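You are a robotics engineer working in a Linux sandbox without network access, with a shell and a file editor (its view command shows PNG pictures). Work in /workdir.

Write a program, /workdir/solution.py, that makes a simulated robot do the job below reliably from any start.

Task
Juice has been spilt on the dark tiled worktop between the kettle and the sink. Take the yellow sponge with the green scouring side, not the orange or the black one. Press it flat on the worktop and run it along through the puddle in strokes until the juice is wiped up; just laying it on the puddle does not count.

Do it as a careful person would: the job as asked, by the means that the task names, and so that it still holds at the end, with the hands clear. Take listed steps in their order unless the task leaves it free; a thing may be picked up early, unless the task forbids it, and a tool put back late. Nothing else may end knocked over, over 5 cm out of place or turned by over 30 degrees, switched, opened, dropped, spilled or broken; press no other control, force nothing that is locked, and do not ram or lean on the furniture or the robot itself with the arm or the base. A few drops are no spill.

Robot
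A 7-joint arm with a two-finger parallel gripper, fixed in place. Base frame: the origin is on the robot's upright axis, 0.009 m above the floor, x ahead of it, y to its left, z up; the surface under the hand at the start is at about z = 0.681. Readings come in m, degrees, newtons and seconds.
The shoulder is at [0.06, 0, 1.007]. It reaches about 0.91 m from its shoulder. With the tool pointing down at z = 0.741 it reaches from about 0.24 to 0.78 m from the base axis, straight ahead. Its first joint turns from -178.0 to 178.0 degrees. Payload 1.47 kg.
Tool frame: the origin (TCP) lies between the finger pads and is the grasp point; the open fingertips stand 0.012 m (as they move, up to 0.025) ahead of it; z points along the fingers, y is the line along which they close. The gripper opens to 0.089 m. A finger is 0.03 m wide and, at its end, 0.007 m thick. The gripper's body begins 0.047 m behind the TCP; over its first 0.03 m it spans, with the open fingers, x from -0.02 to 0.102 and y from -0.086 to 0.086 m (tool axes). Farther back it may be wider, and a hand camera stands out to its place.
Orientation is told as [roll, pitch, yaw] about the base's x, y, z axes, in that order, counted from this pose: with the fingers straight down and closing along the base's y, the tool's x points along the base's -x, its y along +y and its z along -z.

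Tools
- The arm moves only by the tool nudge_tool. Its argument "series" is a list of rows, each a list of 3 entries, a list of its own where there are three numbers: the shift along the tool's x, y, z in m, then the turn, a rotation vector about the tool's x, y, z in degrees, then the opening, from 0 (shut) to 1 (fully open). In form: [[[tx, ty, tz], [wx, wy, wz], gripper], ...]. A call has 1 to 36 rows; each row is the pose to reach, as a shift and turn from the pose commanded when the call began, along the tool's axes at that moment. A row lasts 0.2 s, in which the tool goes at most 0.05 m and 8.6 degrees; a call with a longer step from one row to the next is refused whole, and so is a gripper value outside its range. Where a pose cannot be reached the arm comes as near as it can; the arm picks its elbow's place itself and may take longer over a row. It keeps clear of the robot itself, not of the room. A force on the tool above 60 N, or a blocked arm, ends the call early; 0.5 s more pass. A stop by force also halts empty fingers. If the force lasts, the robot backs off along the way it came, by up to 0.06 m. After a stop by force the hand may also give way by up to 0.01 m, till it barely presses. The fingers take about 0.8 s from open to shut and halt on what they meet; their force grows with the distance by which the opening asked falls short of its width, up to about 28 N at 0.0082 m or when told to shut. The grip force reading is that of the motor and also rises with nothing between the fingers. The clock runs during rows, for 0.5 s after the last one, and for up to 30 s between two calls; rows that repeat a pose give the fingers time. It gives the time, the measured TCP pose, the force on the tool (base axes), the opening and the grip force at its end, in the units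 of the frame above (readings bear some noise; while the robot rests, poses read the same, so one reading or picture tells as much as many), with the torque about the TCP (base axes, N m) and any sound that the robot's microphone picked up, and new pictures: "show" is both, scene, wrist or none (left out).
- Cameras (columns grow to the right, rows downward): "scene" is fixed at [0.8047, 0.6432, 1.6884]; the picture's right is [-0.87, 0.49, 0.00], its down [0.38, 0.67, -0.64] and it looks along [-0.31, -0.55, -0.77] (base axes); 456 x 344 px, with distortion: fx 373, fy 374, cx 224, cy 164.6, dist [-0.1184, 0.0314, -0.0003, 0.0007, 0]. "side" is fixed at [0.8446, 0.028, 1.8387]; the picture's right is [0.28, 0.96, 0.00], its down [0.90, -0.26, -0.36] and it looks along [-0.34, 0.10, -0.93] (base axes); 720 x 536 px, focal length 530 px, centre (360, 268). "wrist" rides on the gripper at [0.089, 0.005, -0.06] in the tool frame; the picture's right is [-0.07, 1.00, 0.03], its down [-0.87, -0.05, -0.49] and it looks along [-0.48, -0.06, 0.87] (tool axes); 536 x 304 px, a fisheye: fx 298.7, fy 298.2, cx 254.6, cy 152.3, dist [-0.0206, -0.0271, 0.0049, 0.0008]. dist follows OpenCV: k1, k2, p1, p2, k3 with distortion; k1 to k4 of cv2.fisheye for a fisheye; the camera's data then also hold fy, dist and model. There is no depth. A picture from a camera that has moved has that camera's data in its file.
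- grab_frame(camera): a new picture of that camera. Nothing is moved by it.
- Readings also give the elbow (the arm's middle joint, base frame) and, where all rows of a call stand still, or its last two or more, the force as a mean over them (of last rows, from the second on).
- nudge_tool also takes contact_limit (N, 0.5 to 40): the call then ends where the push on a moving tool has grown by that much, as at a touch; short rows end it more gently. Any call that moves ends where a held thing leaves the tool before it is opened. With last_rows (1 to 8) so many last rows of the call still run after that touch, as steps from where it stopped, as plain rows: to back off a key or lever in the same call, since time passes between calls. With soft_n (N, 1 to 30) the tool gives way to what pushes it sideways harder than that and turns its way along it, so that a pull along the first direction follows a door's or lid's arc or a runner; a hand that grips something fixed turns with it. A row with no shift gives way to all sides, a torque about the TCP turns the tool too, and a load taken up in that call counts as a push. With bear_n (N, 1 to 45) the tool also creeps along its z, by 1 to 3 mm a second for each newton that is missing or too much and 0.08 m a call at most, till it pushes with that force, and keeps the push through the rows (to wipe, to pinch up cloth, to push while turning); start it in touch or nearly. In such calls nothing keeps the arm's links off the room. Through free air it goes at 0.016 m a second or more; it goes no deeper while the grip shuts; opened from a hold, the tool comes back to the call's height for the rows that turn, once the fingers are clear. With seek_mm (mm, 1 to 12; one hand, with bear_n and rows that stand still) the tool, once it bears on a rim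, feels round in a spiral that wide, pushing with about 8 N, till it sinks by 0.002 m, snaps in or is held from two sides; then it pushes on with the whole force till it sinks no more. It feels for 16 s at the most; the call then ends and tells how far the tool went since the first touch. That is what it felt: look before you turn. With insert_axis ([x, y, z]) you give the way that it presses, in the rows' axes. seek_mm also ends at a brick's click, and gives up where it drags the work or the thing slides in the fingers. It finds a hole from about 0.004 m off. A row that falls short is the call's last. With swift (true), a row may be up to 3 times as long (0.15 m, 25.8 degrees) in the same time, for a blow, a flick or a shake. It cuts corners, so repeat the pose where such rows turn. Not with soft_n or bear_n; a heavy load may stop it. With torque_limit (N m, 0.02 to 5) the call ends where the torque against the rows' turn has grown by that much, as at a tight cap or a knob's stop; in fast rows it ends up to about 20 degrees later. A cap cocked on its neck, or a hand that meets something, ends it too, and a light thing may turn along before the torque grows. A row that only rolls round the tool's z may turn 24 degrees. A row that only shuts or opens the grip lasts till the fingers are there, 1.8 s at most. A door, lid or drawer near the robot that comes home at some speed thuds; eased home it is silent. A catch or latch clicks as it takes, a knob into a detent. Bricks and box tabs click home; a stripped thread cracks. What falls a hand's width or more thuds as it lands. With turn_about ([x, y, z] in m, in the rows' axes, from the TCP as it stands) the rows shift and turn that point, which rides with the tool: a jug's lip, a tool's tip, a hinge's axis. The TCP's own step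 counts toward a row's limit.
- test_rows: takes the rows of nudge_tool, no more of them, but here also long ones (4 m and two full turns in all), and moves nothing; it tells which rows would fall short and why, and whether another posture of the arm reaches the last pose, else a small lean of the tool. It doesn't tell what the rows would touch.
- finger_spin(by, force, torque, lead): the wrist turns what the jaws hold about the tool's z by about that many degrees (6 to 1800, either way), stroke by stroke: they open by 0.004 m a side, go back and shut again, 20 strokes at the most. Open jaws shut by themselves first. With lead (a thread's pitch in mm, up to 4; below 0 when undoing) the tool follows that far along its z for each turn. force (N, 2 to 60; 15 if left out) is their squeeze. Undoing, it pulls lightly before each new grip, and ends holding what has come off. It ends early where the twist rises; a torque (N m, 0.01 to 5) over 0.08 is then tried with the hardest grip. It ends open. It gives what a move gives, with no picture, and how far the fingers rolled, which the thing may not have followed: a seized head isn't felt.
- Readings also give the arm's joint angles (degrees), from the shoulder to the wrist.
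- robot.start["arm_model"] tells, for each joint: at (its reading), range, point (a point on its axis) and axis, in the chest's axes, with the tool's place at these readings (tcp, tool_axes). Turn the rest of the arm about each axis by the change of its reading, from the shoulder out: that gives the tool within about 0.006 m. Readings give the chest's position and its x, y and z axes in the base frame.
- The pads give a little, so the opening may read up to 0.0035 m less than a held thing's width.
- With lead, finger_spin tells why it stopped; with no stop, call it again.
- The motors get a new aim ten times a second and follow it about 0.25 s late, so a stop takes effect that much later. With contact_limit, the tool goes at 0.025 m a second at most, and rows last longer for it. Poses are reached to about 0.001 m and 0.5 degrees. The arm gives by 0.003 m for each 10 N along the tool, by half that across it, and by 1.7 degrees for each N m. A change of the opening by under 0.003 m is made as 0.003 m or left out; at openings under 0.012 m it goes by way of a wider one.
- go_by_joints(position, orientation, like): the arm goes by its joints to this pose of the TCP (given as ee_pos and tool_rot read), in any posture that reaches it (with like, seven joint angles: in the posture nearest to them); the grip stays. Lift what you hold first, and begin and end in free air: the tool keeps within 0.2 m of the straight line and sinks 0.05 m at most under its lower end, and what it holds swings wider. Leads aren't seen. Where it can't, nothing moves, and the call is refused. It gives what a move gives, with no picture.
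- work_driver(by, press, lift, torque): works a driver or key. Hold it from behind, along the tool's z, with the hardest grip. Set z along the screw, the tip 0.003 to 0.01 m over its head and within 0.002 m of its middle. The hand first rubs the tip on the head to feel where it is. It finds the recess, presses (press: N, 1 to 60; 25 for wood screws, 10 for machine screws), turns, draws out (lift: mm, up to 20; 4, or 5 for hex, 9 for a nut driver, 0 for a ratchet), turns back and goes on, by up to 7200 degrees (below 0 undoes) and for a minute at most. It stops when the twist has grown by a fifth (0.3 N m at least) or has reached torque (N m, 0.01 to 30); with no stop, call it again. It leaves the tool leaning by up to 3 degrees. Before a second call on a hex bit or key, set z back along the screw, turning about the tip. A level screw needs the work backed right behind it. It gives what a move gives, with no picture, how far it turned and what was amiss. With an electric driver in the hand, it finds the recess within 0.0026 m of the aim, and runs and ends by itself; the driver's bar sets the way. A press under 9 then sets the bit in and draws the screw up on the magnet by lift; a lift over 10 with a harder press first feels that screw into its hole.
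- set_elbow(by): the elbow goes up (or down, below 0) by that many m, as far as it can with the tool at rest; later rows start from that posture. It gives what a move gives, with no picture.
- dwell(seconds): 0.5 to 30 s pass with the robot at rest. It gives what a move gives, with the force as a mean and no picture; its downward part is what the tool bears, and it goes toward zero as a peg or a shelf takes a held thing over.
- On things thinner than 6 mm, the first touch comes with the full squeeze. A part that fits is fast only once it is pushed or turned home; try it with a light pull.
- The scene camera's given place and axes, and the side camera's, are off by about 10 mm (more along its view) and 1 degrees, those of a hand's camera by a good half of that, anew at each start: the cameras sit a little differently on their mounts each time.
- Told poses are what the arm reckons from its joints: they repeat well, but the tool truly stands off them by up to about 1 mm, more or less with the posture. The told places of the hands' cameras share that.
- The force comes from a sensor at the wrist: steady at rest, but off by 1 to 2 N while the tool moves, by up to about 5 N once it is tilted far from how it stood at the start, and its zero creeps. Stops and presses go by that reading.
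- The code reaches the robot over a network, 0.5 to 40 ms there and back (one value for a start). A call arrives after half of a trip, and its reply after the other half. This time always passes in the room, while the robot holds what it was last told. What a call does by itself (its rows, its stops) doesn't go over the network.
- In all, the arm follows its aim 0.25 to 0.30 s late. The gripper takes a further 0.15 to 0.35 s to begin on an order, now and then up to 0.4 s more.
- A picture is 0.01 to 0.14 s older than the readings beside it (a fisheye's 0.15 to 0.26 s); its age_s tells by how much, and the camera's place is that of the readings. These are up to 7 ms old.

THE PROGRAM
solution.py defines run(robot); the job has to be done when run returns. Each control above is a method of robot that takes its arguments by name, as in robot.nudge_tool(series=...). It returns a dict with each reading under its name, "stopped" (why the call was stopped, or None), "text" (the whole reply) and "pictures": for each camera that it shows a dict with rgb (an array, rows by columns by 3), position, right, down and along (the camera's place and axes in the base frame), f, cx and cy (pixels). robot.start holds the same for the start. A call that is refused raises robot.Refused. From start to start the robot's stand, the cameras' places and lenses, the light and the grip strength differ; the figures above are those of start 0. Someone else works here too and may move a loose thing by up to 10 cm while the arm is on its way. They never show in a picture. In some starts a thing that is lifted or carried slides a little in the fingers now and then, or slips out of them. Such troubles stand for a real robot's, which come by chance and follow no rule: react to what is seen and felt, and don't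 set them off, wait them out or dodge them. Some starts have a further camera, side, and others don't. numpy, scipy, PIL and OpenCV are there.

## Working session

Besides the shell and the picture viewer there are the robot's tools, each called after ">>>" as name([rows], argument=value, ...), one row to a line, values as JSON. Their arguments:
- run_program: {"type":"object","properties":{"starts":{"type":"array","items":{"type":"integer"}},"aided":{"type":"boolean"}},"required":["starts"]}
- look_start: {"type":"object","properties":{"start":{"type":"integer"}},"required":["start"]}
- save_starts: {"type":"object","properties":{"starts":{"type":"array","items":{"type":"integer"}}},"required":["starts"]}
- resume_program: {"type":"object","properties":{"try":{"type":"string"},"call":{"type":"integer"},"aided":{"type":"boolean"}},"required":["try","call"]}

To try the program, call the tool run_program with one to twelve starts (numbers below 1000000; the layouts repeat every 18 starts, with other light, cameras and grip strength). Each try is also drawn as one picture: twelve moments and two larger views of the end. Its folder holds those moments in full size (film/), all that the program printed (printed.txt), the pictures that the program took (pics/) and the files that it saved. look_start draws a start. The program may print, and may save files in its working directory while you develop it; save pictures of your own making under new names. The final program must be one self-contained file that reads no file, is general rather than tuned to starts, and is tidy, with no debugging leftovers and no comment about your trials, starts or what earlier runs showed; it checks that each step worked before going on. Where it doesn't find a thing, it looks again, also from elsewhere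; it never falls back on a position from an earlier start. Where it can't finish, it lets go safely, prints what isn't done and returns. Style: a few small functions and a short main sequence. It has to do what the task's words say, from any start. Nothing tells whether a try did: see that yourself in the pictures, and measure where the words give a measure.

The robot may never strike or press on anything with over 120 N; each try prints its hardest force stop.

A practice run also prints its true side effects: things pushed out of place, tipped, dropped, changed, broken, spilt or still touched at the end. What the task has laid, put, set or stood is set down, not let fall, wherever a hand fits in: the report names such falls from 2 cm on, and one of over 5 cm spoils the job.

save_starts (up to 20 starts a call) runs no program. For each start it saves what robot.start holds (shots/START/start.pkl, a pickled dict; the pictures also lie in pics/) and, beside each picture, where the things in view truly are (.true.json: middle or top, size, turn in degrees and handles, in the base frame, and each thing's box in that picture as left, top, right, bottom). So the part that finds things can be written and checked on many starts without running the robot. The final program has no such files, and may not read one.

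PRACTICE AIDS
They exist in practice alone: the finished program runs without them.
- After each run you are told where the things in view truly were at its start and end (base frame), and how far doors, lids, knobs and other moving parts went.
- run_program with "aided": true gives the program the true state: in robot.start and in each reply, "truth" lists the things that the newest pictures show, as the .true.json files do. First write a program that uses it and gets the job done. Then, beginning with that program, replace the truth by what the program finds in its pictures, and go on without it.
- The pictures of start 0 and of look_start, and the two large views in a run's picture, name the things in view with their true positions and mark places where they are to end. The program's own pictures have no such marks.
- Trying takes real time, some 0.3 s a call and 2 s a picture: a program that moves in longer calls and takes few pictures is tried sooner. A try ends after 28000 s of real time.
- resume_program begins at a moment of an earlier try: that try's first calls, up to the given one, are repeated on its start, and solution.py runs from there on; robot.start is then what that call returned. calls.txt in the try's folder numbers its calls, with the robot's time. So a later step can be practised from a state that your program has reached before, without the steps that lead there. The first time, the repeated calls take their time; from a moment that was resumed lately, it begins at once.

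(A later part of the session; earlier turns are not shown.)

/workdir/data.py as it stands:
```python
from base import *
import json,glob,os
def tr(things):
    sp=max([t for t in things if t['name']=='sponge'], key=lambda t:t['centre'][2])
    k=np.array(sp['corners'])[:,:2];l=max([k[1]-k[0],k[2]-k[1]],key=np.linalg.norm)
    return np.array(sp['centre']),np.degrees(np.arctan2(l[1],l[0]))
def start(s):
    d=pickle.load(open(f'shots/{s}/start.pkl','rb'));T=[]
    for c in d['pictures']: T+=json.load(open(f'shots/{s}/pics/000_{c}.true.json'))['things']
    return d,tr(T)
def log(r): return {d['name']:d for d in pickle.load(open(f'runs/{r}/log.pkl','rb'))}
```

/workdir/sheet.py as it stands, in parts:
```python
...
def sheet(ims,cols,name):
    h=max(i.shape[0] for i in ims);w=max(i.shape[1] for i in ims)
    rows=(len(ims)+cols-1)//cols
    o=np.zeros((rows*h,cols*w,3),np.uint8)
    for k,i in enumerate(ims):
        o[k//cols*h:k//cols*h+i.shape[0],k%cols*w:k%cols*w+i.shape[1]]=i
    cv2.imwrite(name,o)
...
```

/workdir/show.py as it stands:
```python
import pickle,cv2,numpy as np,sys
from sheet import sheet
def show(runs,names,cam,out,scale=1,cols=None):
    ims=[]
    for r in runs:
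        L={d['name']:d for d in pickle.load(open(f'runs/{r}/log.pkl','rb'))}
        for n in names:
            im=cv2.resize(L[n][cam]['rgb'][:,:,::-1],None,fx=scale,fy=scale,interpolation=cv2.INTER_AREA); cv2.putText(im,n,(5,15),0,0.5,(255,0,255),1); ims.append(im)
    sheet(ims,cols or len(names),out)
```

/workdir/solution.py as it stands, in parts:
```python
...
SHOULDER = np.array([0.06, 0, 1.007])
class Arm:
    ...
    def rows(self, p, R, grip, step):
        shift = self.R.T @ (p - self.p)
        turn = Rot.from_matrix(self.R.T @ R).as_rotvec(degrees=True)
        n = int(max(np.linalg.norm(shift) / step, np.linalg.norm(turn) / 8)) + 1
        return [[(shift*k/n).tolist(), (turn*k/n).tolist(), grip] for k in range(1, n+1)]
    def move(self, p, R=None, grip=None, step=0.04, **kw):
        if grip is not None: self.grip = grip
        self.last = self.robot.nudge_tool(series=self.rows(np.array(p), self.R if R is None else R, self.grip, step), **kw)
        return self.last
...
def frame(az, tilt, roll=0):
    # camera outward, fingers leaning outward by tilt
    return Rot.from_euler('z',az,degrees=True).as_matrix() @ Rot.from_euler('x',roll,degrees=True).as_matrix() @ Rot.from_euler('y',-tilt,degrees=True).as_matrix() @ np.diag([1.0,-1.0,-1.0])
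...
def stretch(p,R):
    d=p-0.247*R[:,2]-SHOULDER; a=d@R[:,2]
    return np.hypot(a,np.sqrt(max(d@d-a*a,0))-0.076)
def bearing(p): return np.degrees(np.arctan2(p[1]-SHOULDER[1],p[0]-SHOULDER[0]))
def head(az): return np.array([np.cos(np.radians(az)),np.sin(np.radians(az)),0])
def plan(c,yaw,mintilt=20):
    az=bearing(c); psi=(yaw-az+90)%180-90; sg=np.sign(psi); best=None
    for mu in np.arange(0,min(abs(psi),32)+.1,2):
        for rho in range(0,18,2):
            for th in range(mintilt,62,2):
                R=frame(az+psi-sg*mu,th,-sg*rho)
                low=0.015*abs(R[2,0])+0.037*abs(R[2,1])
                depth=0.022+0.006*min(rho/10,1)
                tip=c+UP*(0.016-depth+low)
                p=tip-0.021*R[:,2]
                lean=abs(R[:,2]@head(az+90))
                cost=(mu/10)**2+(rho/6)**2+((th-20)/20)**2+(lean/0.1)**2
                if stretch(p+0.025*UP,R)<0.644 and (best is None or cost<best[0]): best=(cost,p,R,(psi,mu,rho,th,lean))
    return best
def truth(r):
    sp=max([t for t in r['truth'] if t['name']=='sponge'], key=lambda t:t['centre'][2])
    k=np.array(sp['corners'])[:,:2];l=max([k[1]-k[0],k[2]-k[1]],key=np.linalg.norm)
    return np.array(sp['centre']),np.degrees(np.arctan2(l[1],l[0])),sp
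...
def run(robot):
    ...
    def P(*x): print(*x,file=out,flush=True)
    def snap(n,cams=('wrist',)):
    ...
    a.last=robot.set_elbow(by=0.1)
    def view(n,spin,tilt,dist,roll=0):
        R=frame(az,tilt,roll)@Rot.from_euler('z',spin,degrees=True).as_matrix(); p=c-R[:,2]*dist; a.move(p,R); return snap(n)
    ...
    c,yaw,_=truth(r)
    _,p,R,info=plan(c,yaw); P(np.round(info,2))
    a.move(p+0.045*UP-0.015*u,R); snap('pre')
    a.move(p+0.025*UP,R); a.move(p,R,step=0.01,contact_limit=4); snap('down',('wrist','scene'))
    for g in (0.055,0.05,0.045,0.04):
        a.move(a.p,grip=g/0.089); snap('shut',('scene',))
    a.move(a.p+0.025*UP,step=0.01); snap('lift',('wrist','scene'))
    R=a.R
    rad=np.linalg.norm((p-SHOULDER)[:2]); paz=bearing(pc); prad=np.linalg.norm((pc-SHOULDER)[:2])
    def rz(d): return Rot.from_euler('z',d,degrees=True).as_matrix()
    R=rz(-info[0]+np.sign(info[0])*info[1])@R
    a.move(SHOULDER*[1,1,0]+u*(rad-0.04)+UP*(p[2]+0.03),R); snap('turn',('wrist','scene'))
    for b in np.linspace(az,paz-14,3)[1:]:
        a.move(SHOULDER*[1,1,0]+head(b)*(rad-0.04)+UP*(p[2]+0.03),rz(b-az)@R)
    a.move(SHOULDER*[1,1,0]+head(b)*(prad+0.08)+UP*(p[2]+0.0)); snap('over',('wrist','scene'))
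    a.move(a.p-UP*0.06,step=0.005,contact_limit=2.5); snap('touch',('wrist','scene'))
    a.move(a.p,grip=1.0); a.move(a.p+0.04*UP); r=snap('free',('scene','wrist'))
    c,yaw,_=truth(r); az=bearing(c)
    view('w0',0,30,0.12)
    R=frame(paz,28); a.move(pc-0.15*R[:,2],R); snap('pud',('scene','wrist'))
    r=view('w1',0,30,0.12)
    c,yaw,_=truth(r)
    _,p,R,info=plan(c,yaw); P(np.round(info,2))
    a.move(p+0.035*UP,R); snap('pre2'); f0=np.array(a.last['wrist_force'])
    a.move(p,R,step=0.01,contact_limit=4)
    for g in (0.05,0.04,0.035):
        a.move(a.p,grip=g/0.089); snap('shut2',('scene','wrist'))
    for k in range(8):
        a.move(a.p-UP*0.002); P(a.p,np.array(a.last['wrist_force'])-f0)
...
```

View /workdir/v1.png

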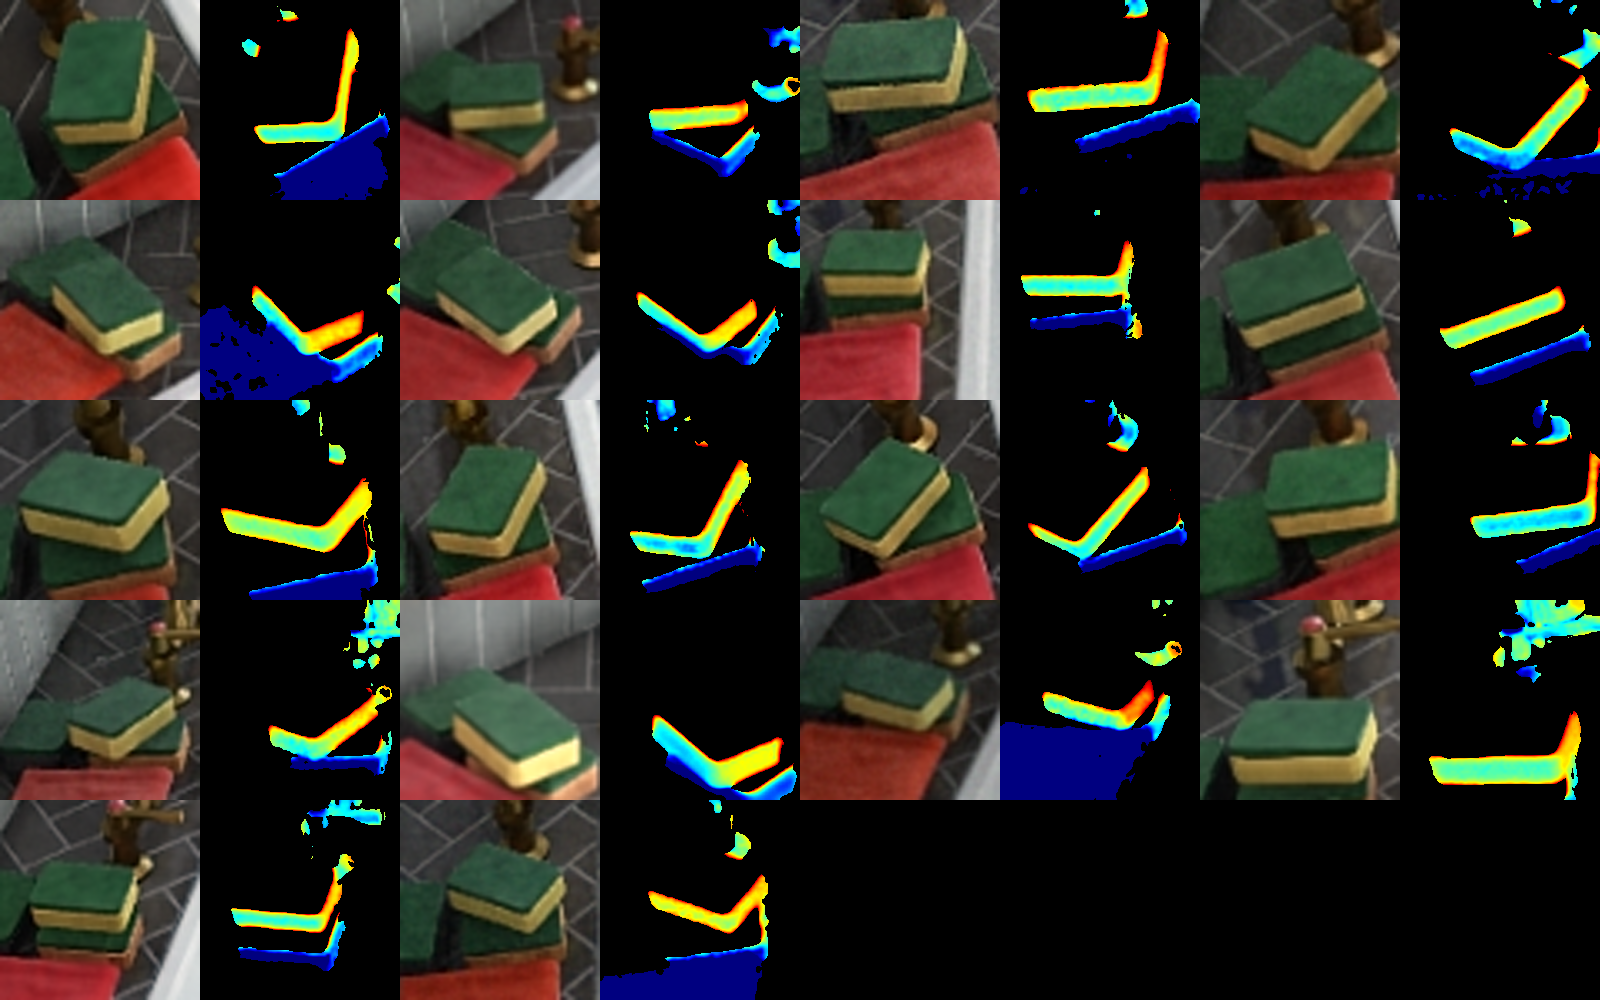

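```bash
cd /workdir; cat > vis.py <<'E'
from base import *
from scipy.ndimage import map_coordinates
from scipy.optimize import minimize
UP=np.array([0,0,1.0])
LENGTH, WIDTH, THICK, SCOURER = 0.09, 0.06, 0.032, 0.007

def ramp(x, low, high):
    return np.clip((x - low) / (high - low), 0, 1)

def balanced(rgb):
    image = cv2.GaussianBlur(rgb.astype(np.float32), (0, 0), 0.6) + 1
    px = image[::4, ::4].reshape(-1, 3)
    px = px[(px.min(1) > 40) & (px.max(1) < 245) & (px.max(1) < 1.45 * px.min(1))]
    return image / np.median(px / px.mean(1, keepdims=True), 0) if len(px) else image

class View:
    def __init__(self, cam):
        self.cam = cam
        self.origin = np.array(cam["position"], float)
        self.axes = np.array([cam["right"], cam["down"], cam["along"]], float)
        r, g, b = balanced(cam["rgb"]).transpose(2, 0, 1)
        self.green = ramp(g / np.maximum(r, b), 1.05, 1.3) * ramp(g, 15, 30)
        self.yellow = ramp(g / r, 0.72, 0.84) * ramp(r / g, 0.8, 0.95) * ramp(g / b, 1.15, 1.45) * ramp(r, 50, 90)
        self.cache = {}

    def pixels(self, points, mount=np.zeros(6)):
        d = (points - self.origin) @ self.axes.T - mount[:3]
        x, y, z = np.moveaxis(d + np.cross(mount[3:], d), -1, 0)
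        cam, k = self.cam, self.cam.get("dist", np.zeros(5))
        r = np.hypot(x, y) + 1e-9
        if cam.get("model") == "fisheye":
            t = np.minimum(np.arctan2(r, z), 1.2)
            s = t * np.polyval([k[3], k[2], k[1], k[0], 1], t * t) / r
        else:
            t = np.minimum(r / np.maximum(z, 1e-6), 1.2)
            s = t * np.polyval([k[4], k[1], k[0], 1], t * t) / r
        return np.array([y * s * cam.get("fy", cam["f"]) + cam["cy"], x * s * cam["f"] + cam["cx"]])

    def maps(self, blur):
        if blur not in self.cache:
            self.cache[blur] = [cv2.GaussianBlur(m, (0, 0), blur) for m in (self.green, self.yellow)]
        return self.cache[blur]

def outline():
    pts = [((x, s * WIDTH / 2, 0), (0, s, 0)) for s in (1, -1) for x in np.linspace(-0.036, 0.036, 9)]
    pts += [((s * LENGTH / 2, y, 0), (s, 0, 0)) for s in (1, -1) for y in np.linspace(-0.021, 0.021, 6)]
    return np.array(pts).transpose(1, 0, 2)
RIM, NORMAL = outline()

def contrast(view, centres, turn, gap, mount=np.zeros(6)):
    up, normal = turn[:, 2], NORMAL @ turn.T
    rim = centres[..., None, :] + RIM @ turn.T
    faces = ((view.origin - rim) * normal).sum(-1) > 0
    top = rim + up * (THICK / 2 - SCOURER * faces[..., None])
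    foot = rim - up * THICK / 2
    px = view.pixels(np.array([top - gap * normal, top + gap * normal, foot - gap * normal, foot + gap * normal]), mount)
    blur = max(round(0.6 * gap * view.cam["f"] / np.linalg.norm(rim.reshape(-1, 3).mean(0) - view.origin) * 2) / 2, 0.5)
    green, yellow = (map_coordinates(m, px, order=1, mode="nearest") for m in view.maps(blur))
    return (green[0] - green[1]).mean(-1), (faces * (yellow[1] - yellow[0] + yellow[2] - yellow[3])).mean(-1)

def yawed(deg): return Rot.from_euler("z", deg, degrees=True).as_matrix()

def scan(views, near, span, heights, mount=np.zeros(6)):
    steps = np.arange(-span, span + 1e-6, 0.008)
    grid = near + np.stack(np.meshgrid(steps, steps, heights), -1).reshape(-1, 3)
    yaws = np.arange(0, 180, 12.0)
    score = np.array([sum(sum(contrast(v, grid, yawed(a), 0.006, mount)) for v in views) for a in yaws])
    i, j = np.unravel_index(score.argmax(), score.shape)
    return grid[j], yaws[i], score.max()

def refine(views, centre, yaw, mount=np.zeros(6), free=False, gaps=(0.005, 0.0025, 0.0012), prior=(0.004,0.008)):
    scale = np.r_[[0.002] * 3, 3.0, 0.05, 0.05, [0.002] * 3, [0.006] * 3][:12 if free else 6]
    x = np.r_[centre, yaw, 0, 0, mount]
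    def unpack(d):
        y = x.copy(); y[:len(d)] += d * scale
        return y
    def cost(d, gap):
        y = unpack(d); turn = Rot.from_rotvec([y[4], y[5], 0]).as_matrix() @ yawed(y[3])
        fit = sum(sum(contrast(v, y[:3], turn, gap, y[6:])) for v in views)
        return -fit + 0.005 * (np.sum((y[4:6] / 0.03) ** 2) + np.sum((y[6:9] / prior[0]) ** 2) + np.sum((y[9:] / prior[1]) ** 2))
    for gap in gaps:
        x = unpack(minimize(cost, np.zeros(len(scale)), args=(gap,), method="BFGS", jac="3-point", options=dict(finite_diff_rel_step=0.05, maxiter=40, gtol=1e-3)).x)
    return x
E
cat > t1.py <<'E'
from data import *
from vis import *
import time
for r in ['006_start4','006_start3','006_start6','006_start0']:
    L=log(r); c,yaw=tr(L['v0']['truth_wrist']); V={n:View(L[n]['wrist']) for n in ['v0','v1','v2','v3','pre','w0','pud']}
    t=time.time()
    c0,y0,s=scan([V['v0']],c+[0.02,-0.02,0.0],0.05,np.arange(-0.04,0.03,0.015)); t1=time.time()-t
    x=refine([V['v0']],c0,y0)
    e=lambda x,c=c,yaw=yaw:(np.round((x[:3]-c)*1000,1),round((x[3]-yaw+90)%180-90,1),np.round(np.degrees(x[4:6]),1))
    print(r,'scan',np.round((c0-c)*1000),y0-yaw,round(s,2),'single',e(x),round(t1,1))
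    for names in (['v0','v1','v2','v3'],['v0','v1','v2']):
        t=time.time(); x2=refine([V[n] for n in names],x[:3],x[3],free=True)
        print('   multi',e(x2),np.round(x2[6:9]*1000,1),np.round(np.degrees(x2[9:]),2),round(time.time()-t,1),[np.round(contrast(V[n],x2[:3],yawed(x2[3]),0.003,x2[6:]),2).tolist() for n in names])
    print('   pre',e(refine([V['pre']],x2[:3],x2[3],x2[6:])))
    c2,yaw2=tr(L['w0']['truth_wrist']); print('   w0',e(refine([V['w0']],c2+0.003,yaw2,x2[6:]),c2,yaw2),e(refine([V['w0'],V['pud']],c2+0.003,yaw2,x2[6:]),c2,yaw2))
E
python3 t1.py
```

```text
006_start4 scan [  2.  10. -25.] -89.70264595096627 0.78 single (array([  3.8,  10.1, -30.6]), np.float64(89.2), array([4.4, 2.5])) 0.2
   multi (array([  5.2,  16.7, -20.2]), np.float64(88.6), array([4.4, 4.3])) [-6.9  1.3 -1.7] [ 0.16 -0.46 -0.53] 2.3 [[0.4099999964237213, 0.38999998569488525], [0.14000000059604645, 0.20999999344348907], [0.3199999928474426, 0.1899999976158142], [0.25, 0.0]]
   multi (array([  5.4,  16.8, -20.5]), np.float64(88.8), array([4.6, 4. ])) [-6.9  1.3 -1.9] [ 0.18 -0.44 -0.58] 1.7 [[0.41999998688697815, 0.38999998569488525], [0.15000000596046448, 0.2199999988079071], [0.3199999928474426, 0.1899999976158142]]
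   pre (array([  6. ,  14.8, -23.9]), np.float64(89.9), array([-0.1,  0.6]))
   w0 (array([ 1.8,  5.6, 19.6]), np.float64(0.1), array([-1.2, -0.6])) (array([ 0.2,  8.4, 13. ]), np.float64(1.2), array([ 0.1, -0.7]))
006_start3 scan [-6. 10.  5.] -0.15484286479198062 1.05 single (array([-8.3,  8.4,  9. ]), np.float64(-0.6), array([-1.9,  3.7])) 0.1
   multi (array([-2.2, -0.2,  1.9]), np.float64(-1.2), array([-2.2,  3.2])) [ 5.1 -4.   1.9] [-0.86  0.82  0.55] 2.3 [[0.7099999785423279, 0.47999998927116394], [0.38999998569488525, 0.6000000238418579], [0.6100000143051147, 0.6899999976158142], [0.6200000047683716, 0.0]]
   multi (array([-1.5, -1.7, -0.5]), np.float64(-0.9), array([-1.7,  2.8])) [ 4.7 -6.2  2.9] [-0.68  0.73  0.4 ] 1.5 [[0.6899999976158142, 0.47999998927116394], [0.4300000071525574, 0.6100000143051147], [0.6399999856948853, 0.699999988079071]]
   pre (array([-6.5, -8.3,  6.6]), np.float64(-3.2), array([-0.4, -1.8]))
   w0 (array([ 0.7, -2.4,  2. ]), np.float64(0.2), array([0.3, 0.1])) (array([-1.2, -1.3, -8.3]), np.float64(0.2), array([-1.5, -0.5]))
006_start6 scan [ 2. -6.  5.] 2.55226367289465 0.98 single (array([-2.1, -0.3, 19. ]), np.float64(-0.9), array([-1. ,  0.8])) 0.2
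   multi (array([-1.8, -0.5,  1.7]), np.float64(-0.3), array([-0.1,  0.7])) [1.7 5.3 9.1] [-0.08  0.34  0.63] 2.9 [[0.6399999856948853, 0.49000000953674316], [0.5600000023841858, 0.5799999833106995], [0.6399999856948853, 0.4300000071525574], [0.6600000262260437, 0.0]]
   multi (array([-2.8,  1.6,  3.5]), np.float64(-0.5), array([0.8, 0.3])) [2.  7.2 4.7] [-0.15  0.55  0.42] 2.1 [[0.6100000143051147, 0.49000000953674316], [0.5899999737739563, 0.5600000023841858], [0.5899999737739563, 0.4399999976158142]]
   pre (array([-2. , -0.4,  5. ]), np.float64(0.4), array([ 4.1, -1.5]))
   w0 (array([-3.9, -0.5,  8.2]), np.float64(0.2), array([-0.1,  0.1])) (array([-3.7,  2. , -9.5]), np.float64(0.1), array([-0.3,  1.3]))
006_start0 scan [-6. -6. 20.] -5.449547610792564 1.0 single (array([-6.8, -4.7, 17.6]), np.float64(-0.1), array([0.2, 0.6])) 0.1
   multi (array([-3.2,  0.5,  4.4]), np.float64(0.2), array([1.1, 1.2])) [-1.3 -0.9  6. ] [0.23 0.72 0.33] 2.8 [[0.7200000286102295, 0.5], [0.5400000214576721, 0.5899999737739563], [0.6100000143051147, 0.4399999976158142], [0.6399999856948853, 0.0]]
   multi (array([-3.9,  1.1,  3.6]), np.float64(0.3), array([0.9, 1.6])) [-1.7  1.3 -0.9] [-0.03  0.98  0.72] 2.0 [[0.5400000214576721, 0.5], [0.6399999856948853, 0.6100000143051147], [0.6000000238418579, 0.44999998807907104]]
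   pre (array([ 0.7, -1. ,  7.8]), np.float64(1.1), array([ 3.2, -1.8]))
   w0 (array([-4. , -1.3,  6.1]), np.float64(1.3), array([ 0.9, -0.3])) (array([-6.6,  2.1, -3.8]), np.float64(0.6), array([-0.2,  2.9]))
```

```bash
cd /workdir; cat > t2.py <<'E'
from data import *
from vis import *
from sheet import sheet
ims=[]
for r,ns in [('006_start4',['v0','v1','v3']),('006_start0',['v1','v2','w0'])]:
    L=log(r); row=[];row2=[]
    for n in ns:
        c,yaw=tr(L[n]['truth_wrist']); v=View(L[n]['wrist']); y,x=v.pixels(c).astype(int); R=100
        f=lambda im:cv2.resize(cv2.copyMakeBorder(im,R,R,R,R,0)[y+15:y+2*R-15,x+15:x+2*R-15],(510,510),interpolation=cv2.INTER_CUBIC)
        row.append(f(v.cam['rgb'][:,:,::-1])); row2.append(f((np.dstack([0*v.green,v.green,v.yellow])*255).astype(np.uint8)))
    ims+=row+(row2 if r.endswith('4') else [])
sheet(ims,3,'v1.png')
E
python3 t2.py
```

```text
(no output)
```

View /workdir/v1.png

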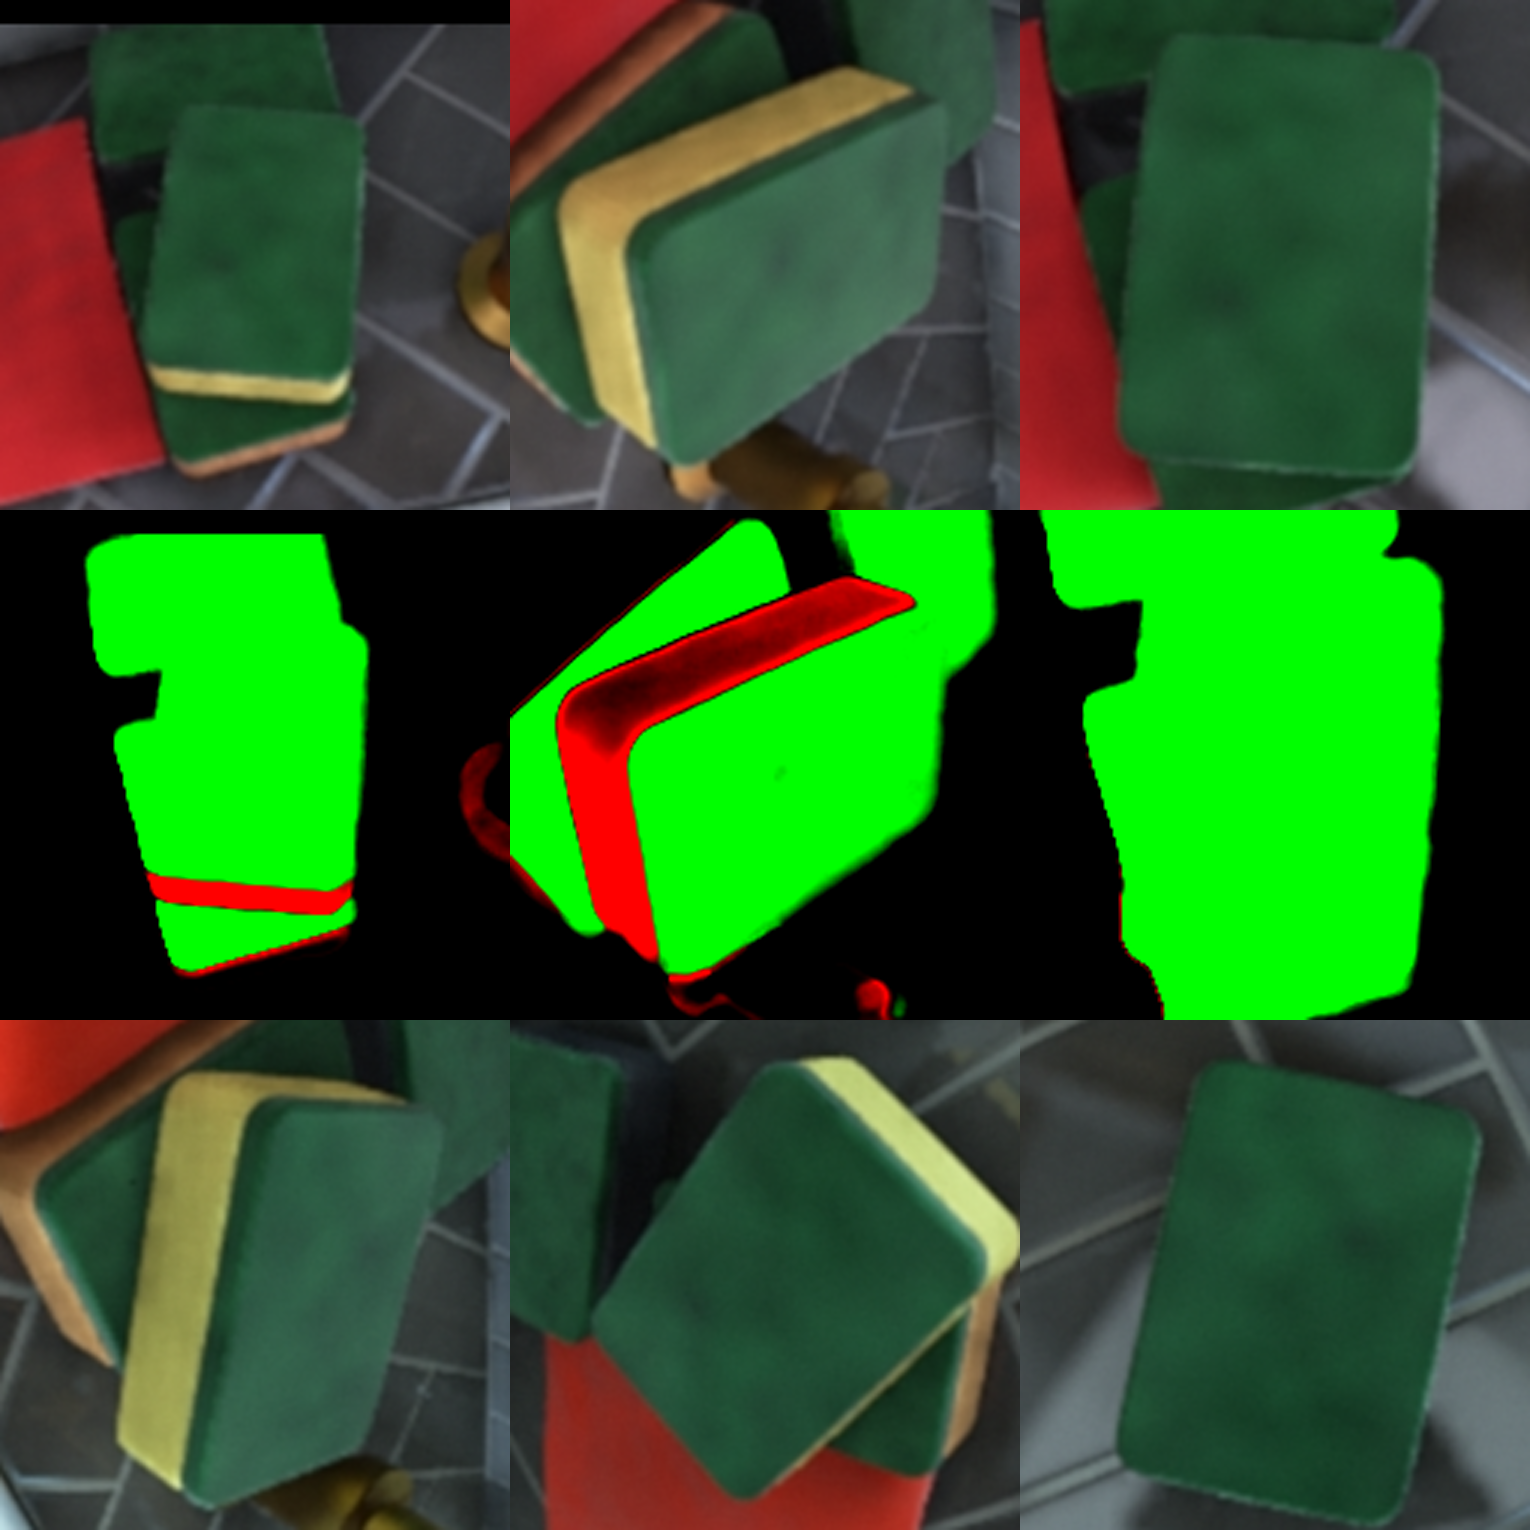

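```bash
cd /workdir; cp solution.py exp1.py; python3 - <<'E'
s=open('exp1.py').read()
a=s.index('def plan('); b=s.index('def truth(')
s=s[:a]+'''def tipz(w): return 0.012-0.042+np.sqrt(0.055**2-(0.0355-(0.089-w)/2)**2)
def tcp(c,R,w,depth):
    low=0.015*abs(R[2,0])+(w/2+0.007)*abs(R[2,1])
    return c+UP*(0.016-depth+low)-tipz(w)*R[:,2]
def plan(c,yaw,mintilt=14):
    az=bearing(c); psi=(yaw-az+90)%180-90; sg=np.sign(psi); best=None
    for mu in np.arange(0,min(abs(psi),26)+.1,2):
        for rho in range(0,30,2):
            for th in range(mintilt,50,2):
                R=frame(az+psi-sg*mu,th,-sg*rho)
                p=tcp(c,R,0.089,0.029)
                lean=R[:,2]@head(az+90)
                cost=(mu/12)**2+(rho/5)**2+((th-20)/20)**2+(lean/(0.06 if lean>0 else 0.2))**2
                if stretch(p+0.03*UP,R)<0.646 and (best is None or cost<best[0]): best=(cost,p,R,(psi,mu,rho,th,lean))
    return best
'''+s[b:]
a=s.index("    def view("); b=s.index("    rad=np.linalg.norm((p-SHOULDER)")
s=s[:a]+'''    def view(n,spin,tilt,dist,roll=0,off=0):
        R=frame(az,tilt,roll)@Rot.from_euler('z',spin,degrees=True).as_matrix(); p=c-R[:,2]*dist-off*R[:,0]; a.move(p,R); a.last=robot.dwell(seconds=0.5); return snap(n)
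    view('v0',0,42,0.22); view('v1',-75,42,0.13,-15); view('v4',-30,30,0.12,-35); view('v5',40,30,0.12,-35); view('v2',75,33,0.13); view('v6',0,22,0.15,0,0.05); view('v7',0,45,0.11,0,0.03);  r=view('v3',0,35,0.12)
    c,yaw,_=truth(r)
    _,p,R,info=plan(c,yaw); P(np.round(info,2).tolist())
    a.move(p+0.045*UP-0.015*u,R); a.last=robot.dwell(seconds=0.5); snap('pre')
    a.move(p+0.03*UP,R); a.move(p,R,step=0.01,contact_limit=4); snap('down',('wrist','scene'))
    th=next(t for t in range(20,50) if stretch(tcp(c,frame(az,t),0.06,0.026)+0.04*UP,frame(az,t))<0.644)
    R1=frame(az,th); rv=Rot.from_matrix(R.T@R1).as_rotvec(); rows=[]; N=12
    for k in range(1,N+1):
        s=k/N; Rk=R@Rot.from_rotvec(rv*s).as_matrix(); w=0.089-0.023*np.clip(2*s-1,0,1)
        pk=tcp(c,Rk,w,0.029-0.003*s)
        rows.append([(a.R.T@(pk-a.p)).tolist(),Rot.from_matrix(a.R.T@Rk).as_rotvec(degrees=True).tolist(),w/0.089])
    a.last=robot.nudge_tool(series=rows); a.grip=rows[-1][2]; snap('caged',('wrist','scene'))
    p=tcp(c,R1,0.042,0.026)
    a.move(p,R1,grip=0.042/0.089); a.move(a.p); snap('shut',('wrist','scene'))
    a.move(a.p+0.035*UP,step=0.01); snap('lift',('wrist','scene'))
    R=a.R
'''+s[b:]
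s=s.replace("    R=rz(-info[0]+np.sign(info[0])*info[1])@R\n","")
a=s.index("    r=view('w1'")
s=s[:a]+"    view('w1',-60,30,0.12); view('w2',60,30,0.12)\n"
s=s.replace("a.move(pc-0.15*R[:,2],R); snap('pud'","a.move(pc-0.15*R[:,2],R); a.last=robot.dwell(seconds=0.5); snap('pud'")
open('solution.py','w').write(s); open('exp2.py','w').write(s)
E
```

```text
(no output)
```

>>> run_program(starts=[3,6,0,16,7,15], aided=true)

```text
start 3: the program ran to its end; ended at 66 s after 72 calls; force stops 0; side effects: sponge yellow was laid on the spill, not wiped over it; picture: runs/007_start3/film.png
truly, at the start (base frame, m): sponge middle [0.491, -0.704, 0.943]; teaspoon middle [0.494, -0.095, 0.745], turned -53.0 degrees; teaspoon middle [0.533, -0.064, 0.745], turned -53.0 degrees
truly, at the end (base frame, m): sponge middle [0.642, -0.405, 0.911]; red dish cloth middle [0.586, -0.662, 0.9], its own corners [[0.702, -0.66, 0.897], [0.697, -0.657, 0.903], [0.569, -0.771, 0.903], [0.572, -0.772, 0.897]], 53% lying open; sponge middle [0.472, -0.736, 0.911]; china cupboard right drawer middle [0.643, -0.042, 0.767], slid to 0.0749 (shut 0.0, open 0.39)
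truly, parts that move: tap spout turns from 0 (shut) to 60 (open) degrees: -14 at the start, -14 to -14 on the way, -14 at the end; hot tap lever turns from 0 (shut) to 90 (open) degrees: 0 at the start, 0 to 0 on the way, 0 at the end; cold tap lever turns from 0 (shut) to 90 (open) degrees: 0 at the start, 0 to 0 on the way, 0 at the end; soap dispenser pump slides from 0 (shut) to 13 (open) mm: -0 at the start, -0 to -0 on the way, -0 at the end; china cupboard right drawer slides from 0 (shut) to 390 (open) mm: 74.9 at the start, 74.9 to 74.9 on the way, 74.9 at the end

start 6: the program ran to its end; ended at 69 s after 72 calls; force stops 0; side effects: sponge yellow was laid on the spill, not wiped over it; picture: runs/007_start6/film.png
truly, at the start (base frame, m): sponge middle [0.632, -0.577, 0.931]
truly, at the end (base frame, m): sponge middle [0.757, -0.21, 0.9]; red dish cloth middle [0.746, -0.491, 0.888], its own corners [[0.859, -0.467, 0.886], [0.853, -0.465, 0.892], [0.749, -0.601, 0.892], [0.752, -0.602, 0.886]], 52% lying open; sponge middle [0.629, -0.556, 0.899]; china cupboard right drawer middle [0.702, 0.108, 0.755], slid to 0.0461 (shut 0.0, open 0.39)
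truly, parts that move: tap spout turns from 0 (shut) to 60 (open) degrees: -14 at the start, -14 to -14 on the way, -14 at the end; hot tap lever turns from 0 (shut) to 90 (open) degrees: 0 at the start, 0 to 0 on the way, 0 at the end; cold tap lever turns from 0 (shut) to 90 (open) degrees: 0 at the start, 0 to 0 on the way, 0 at the end; china cupboard right drawer slides from 0 (shut) to 390 (open) mm: 46.1 at the start, 46.1 to 46.1 on the way, 46.1 at the end

start 0: the program ran to its end; ended at 66 s after 72 calls; force stops 0; side effects: sponge yellow was laid on the spill, not wiped over it; picture: runs/007_start0/film.png
truly, at the start (base frame, m): sponge middle [0.834, 0.006, 0.928]; tap spout middle [0.759, -0.158, 1.138], turned to -14.0 degrees (shut 0.0, open 60.0)
truly, at the end (base frame, m): sponge middle [0.675, 0.344, 0.897]; red dish cloth middle [0.864, 0.154, 0.886], its own corners [[0.923, 0.254, 0.883], [0.917, 0.251, 0.889], [0.947, 0.083, 0.889], [0.95, 0.085, 0.883]], 52% lying open; sponge middle [0.844, 0.023, 0.896]; sponge middle [0.942, 0.022, 0.896]
truly, parts that move: tap spout turns from 0 (shut) to 60 (open) degrees: -14 at the start, -14 to -14 on the way, -14 at the end; hot tap lever turns from 0 (shut) to 90 (open) degrees: 0 at the start, 0 to 0 on the way, 0 at the end; cold tap lever turns from 0 (shut) to 90 (open) degrees: 0 at the start, 0 to 0 on the way, 0 at the end; soap dispenser pump slides from 0 (shut) to 13 (open) mm: -0 at the start, -0 to -0 on the way, -0 at the end

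start 16: the program ran to its end; ended at 67 s after 72 calls; force stops 0; side effects: sponge yellow was laid on the spill, not wiped over it; picture: runs/007_start16/film.png
truly, at the start (base frame, m): sponge middle [0.591, -0.624, 0.944]
truly, at the end (base frame, m): sponge middle [0.741, -0.28, 0.913]; red dish cloth middle [0.716, -0.53, 0.902], its own corners [[0.83, -0.51, 0.899], [0.824, -0.508, 0.905], [0.716, -0.64, 0.905], [0.719, -0.641, 0.899]], 53% lying open; sponge middle [0.608, -0.599, 0.912]; china cupboard right drawer middle [0.737, 0.041, 0.769], slid to 0.0 (shut 0.0, open 0.39); sponge middle [0.676, -0.678, 0.912]; hot tap lever middle [0.516, -0.671, 0.976], turned to 0.0 degrees (shut 0.0, open 90.0)
truly, parts that move: tap spout turns from 0 (shut) to 60 (open) degrees: -14 at the start, -14 to -14 on the way, -14 at the end; hot tap lever turns from 0 (shut) to 90 (open) degrees: 0 at the start, 0 to 0 on the way, 0 at the end; cold tap lever turns from 0 (shut) to 90 (open) degrees: 0 at the start, 0 to 0 on the way, 0 at the end; soap dispenser pump slides from 0 (shut) to 13 (open) mm: -0 at the start, -0 to -0 on the way, -0 at the end; china cupboard right drawer slides from 0 (shut) to 390 (open) mm: 0 at the start, 0 to 0 on the way, 0 at the end

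start 7: the program ran to its end; ended at 68 s after 72 calls; force stops 0; side effects: sponge yellow was laid on the spill, not wiped over it; picture: runs/007_start7/film.png
truly, at the start (base frame, m): sponge middle [0.842, -0.208, 0.939]; tap spout middle [0.733, -0.361, 1.148], turned to -14.0 degrees (shut 0.0, open 60.0)
truly, at the end (base frame, m): sponge middle [0.72, 0.146, 0.907]; red dish cloth middle [0.878, -0.069, 0.896], its own corners [[0.957, 0.015, 0.893], [0.951, 0.014, 0.899], [0.943, -0.157, 0.899], [0.946, -0.156, 0.893]], 53% lying open; sponge middle [0.83, -0.202, 0.907]
truly, parts that move: tap spout turns from 0 (shut) to 60 (open) degrees: -14 at the start, -14 to -14 on the way, -14 at the end; hot tap lever turns from 0 (shut) to 90 (open) degrees: 0 at the start, 0 to 0 on the way, 0 at the end; cold tap lever turns from 0 (shut) to 90 (open) degrees: 0 at the start, 0 to 0 on the way, 0 at the end; soap dispenser pump slides from 0 (shut) to 13 (open) mm: -0 at the start, -0 to -0 on the way, -0 at the end

start 15: the program ran to its end; ended at 66 s after 72 calls; force stops 0; side effects: sponge yellow was laid on the spill, not wiped over it; picture: runs/007_start15/film.png
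truly, at the start (base frame, m): sponge middle [0.656, -0.566, 0.939]; tap spout middle [0.448, -0.643, 1.148], turned to -14.0 degrees (shut 0.0, open 60.0)
truly, at the end (base frame, m): sponge middle [0.733, -0.168, 0.908]; red dish cloth middle [0.744, -0.476, 0.896], its own corners [[0.857, -0.457, 0.894], [0.851, -0.454, 0.899], [0.742, -0.586, 0.899], [0.746, -0.587, 0.894]], 51% lying open; sponge middle [0.639, -0.538, 0.907]; china cupboard right drawer middle [0.65, 0.129, 0.763], slid to 0.0664 (shut 0.0, open 0.39)
truly, parts that move: tap spout turns from 0 (shut) to 60 (open) degrees: -14 at the start, -14 to -14 on the way, -14 at the end; hot tap lever turns from 0 (shut) to 90 (open) degrees: 0 at the start, 0 to 0 on the way, 0 at the end; cold tap lever turns from 0 (shut) to 90 (open) degrees: 0 at the start, 0 to 0 on the way, 0 at the end; soap dispenser pump slides from 0 (shut) to 13 (open) mm: -0 at the start, -0 to -0 on the way, -0 at the end; china cupboard right drawer slides from 0 (shut) to 390 (open) mm: 66.4 at the start, 66.4 to 66.4 on the way, 66.4 at the end
```

```bash
cd /workdir; for s in 3 6 0 16 7 15; do echo; sed 's/  */ /g' runs/007_start$s/out.txt | sed -n '9p;11,14p' | cut -c1-150; grep -c SHORT runs/007_start$s/out.txt; done; sed 's/  */ /g' runs/007_start3/out.txt | head -8 | cut -c1-80; python3 -c "
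from show import *
show(['007_start%d'%s for s in (3,6,0,16,7,15)],['down','caged','shut','lift'],'wrist','v1.png',0.6,4)"
```

```text
[-73.32, 26.0, 10.0, 38.0, -0.36]
down 36.2 [ 0.4915 -0.6963 0.9575] [-45 61 -22 42 -9 49 63] F [2.2, 1.1, 1.4] o 0.0888 0.0 ([0.491, -0.704, 0.942], 0.017, 48)
caged 39.3 [ 0.4854 -0.6961 0.9576] [-60 56 3 47 -3 46 2] F [0.9, 0.5, 1.9] o 0.0656 2.0 ([0.49, -0.705, 0.941], 0.025, 101)
shut 41.3 [ 0.4848 -0.6932 0.9617] [-60 55 3 47 -3 47 1] F [0.8, 0.6, 3.2] o 0.0432 6.9 ([0.491, -0.703, 0.939], 0.028, 109)
lift 43.2 [ 0.4845 -0.6934 0.996 ] [-60 56 3 39 -3 54 1] F [0.9, 0.3, 1.1] o 0.044 5.7 ([0.491, -0.704, 0.969], 0.029, 108)
0

[66.7, 26.0, 16.0, 24.0, 0.07]
down 38.0 [ 0.6278 -0.5735 0.9467] [-52 56 12 47 -6 49 -44] F [0.0, -0.3, -0.1] o 0.0887 0.1 ([0.632, -0.577, 0.931], 0.016, 22)
caged 41.0 [ 0.6256 -0.5713 0.9463] [-46 55 1 49 -1 48 1] F [-0.2, -0.9, 2.2] o 0.0673 3.1 ([0.629, -0.576, 0.931], 0.023, -23)
shut 43.2 [ 0.6238 -0.5685 0.9489] [-46 54 1 50 -1 48 0] F [-0.8, -1.1, 2.6] o 0.0452 8.1 ([0.629, -0.575, 0.931], 0.023, -35)
lift 44.6 [ 0.6237 -0.5687 0.9829] [-46 54 1 44 -1 54 0] F [-0.1, 0.3, -0.1] o 0.0447 6.5 ([0.629, -0.575, 0.96], 0.028, -35)
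0

[65.01, 14.0, 12.0, 14.0, 0.06]
down 36.8 [0.8309 0.005 0.9391] [ -6 57 13 42 -8 64 -51] F [0.1, -0.3, 0.2] o 0.0889 0.0 ([0.834, 0.006, 0.928], 0.016, 65)
caged 39.9 [0.8271 0.0054 0.9425] [-1 50 3 54 -3 55 1] F [0.2, -0.3, 0.5] o 0.0663 2.2 ([0.831, 0.006, 0.928], 0.023, 20)
shut 42.3 [0.8257 0.0061 0.9449] [-1 51 3 52 -3 58 1] F [0.2, -0.7, 1.5] o 0.0445 8.2 ([0.831, 0.006, 0.927], 0.022, 7)
lift 43.9 [0.8257 0.0068 0.9792] [-1 52 3 44 -3 64 1] F [0.3, 0.0, -0.1] o 0.0445 7.6 ([0.832, 0.006, 0.958], 0.025, 6)
0

[-22.77, 6.0, 2.0, 30.0, -0.12]
down 35.4 [ 0.5889 -0.6181 0.9515] [-45 57 -6 44 -3 49 21] F [0.0, -0.1, 0.0] o 0.0888 0.1 ([0.591, -0.624, 0.944], 0.02, 108)
caged 38.4 [ 0.585 -0.6167 0.9581] [-50 55 1 48 -1 48 1] F [-0.1, -0.1, 0.1] o 0.0655 1.5 ([0.59, -0.625, 0.944], 0.02, 118)
shut 41.1 [ 0.5828 -0.6146 0.9623] [-50 53 1 50 -1 47 1] F [-0.6, -0.7, 2.0] o 0.0439 8.3 ([0.589, -0.624, 0.943], 0.022, 122)
lift 43.2 [ 0.5825 -0.6152 0.9973] [-50 54 1 42 -1 53 0] F [0.0, 0.1, -0.2] o 0.0437 6.8 ([0.589, -0.624, 0.976], 0.023, 120)
0

[-65.54, 20.0, 6.0, 34.0, -0.34]
down 36.4 [ 0.8376 -0.2024 0.9506] [ -2 58 -19 45 -9 52 58] F [0.0, 0.0, 0.5] o 0.0887 0.0 ([0.842, -0.208, 0.939], 0.016, 100)
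caged 39.4 [ 0.8344 -0.2061 0.9532] [-16 55 3 46 -3 52 1] F [0.5, 0.2, 1.3] o 0.0661 3.3 ([0.844, -0.211, 0.938], 0.016, 144)
shut 41.6 [ 0.8308 -0.2053 0.9581] [-16 53 3 49 -3 50 1] F [0.1, 0.0, 2.8] o 0.0441 8.5 ([0.842, -0.21, 0.939], 0.018, 156)
lift 42.9 [ 0.8312 -0.2051 0.9908] [-16 55 3 41 -3 57 1] F [0.3, -0.1, -0.1] o 0.0435 6.8 ([0.843, -0.21, 0.968], 0.02, 157)
0

[48.6, 26.0, 8.0, 30.0, 0.08]
down 32.9 [ 0.6508 -0.5621 0.948 ] [-48 57 7 46 -1 47 -26] F [0.0, -1.1, 1.2] o 0.0888 0.1 ([0.656, -0.568, 0.941], 0.02, 4)
caged 35.9 [ 0.6491 -0.5596 0.9531] [-43 56 0 46 0 48 0] F [-0.4, -1.2, 1.5] o 0.0664 3.1 ([0.655, -0.566, 0.945], 0.025, -25)
shut 38.3 [ 0.6471 -0.5571 0.9572] [-43 54 -1 49 0 47 0] F [-0.5, -1.2, 2.0] o 0.0444 7.7 ([0.654, -0.565, 0.946], 0.025, -41)
lift 39.7 [ 0.647 -0.5572 0.9908] [-43 55 -1 41 0 53 0] F [0.1, -0.6, -0.4] o 0.044 7.4 ([0.655, -0.565, 0.978], 0.027, -42)
0
v0 8.2 [ 0.4135 -0.5784 1.1066] [-57 11 -1 99 1 28 0] F [1.2, 0.7, 1.6] o 0.0888
v1 11.9 [ 0.4678 -0.6162 1.0364] [-54 27 0 88 -31 27 -54] F [2.0, 1.1, 1.6] o 0.
v4 14.4 [ 0.5101 -0.6221 1.0286] [-40 46 -11 56 -35 58 -13] F [2.7, 1.3, 1.1] o 
v5 17.9 [ 0.5106 -0.6218 1.0279] [-34 47 -21 56 -26 56 54] F [2.6, 1.2, 1.0] o 0
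v2 21.2 [ 0.4542 -0.6437 1.0526] [-51 34 -10 70 8 43 71] F [1.3, 0.6, 1.1] o 0.0
v6 24.7 [ 0.4375 -0.6164 1.0632] [-59 35 1 60 -1 63 0] F [0.8, 0.3, 0.9] o 0.088
v7 27.0 [ 0.4389 -0.6195 0.9995] [-61 25 3 99 -3 11 2] F [1.3, 0.9, 1.7] o 0.088
v3 28.9 [ 0.4553 -0.6451 1.0413] [-60 33 3 74 -2 38 1] F [1.2, 0.7, 1.3] o 0.088
```

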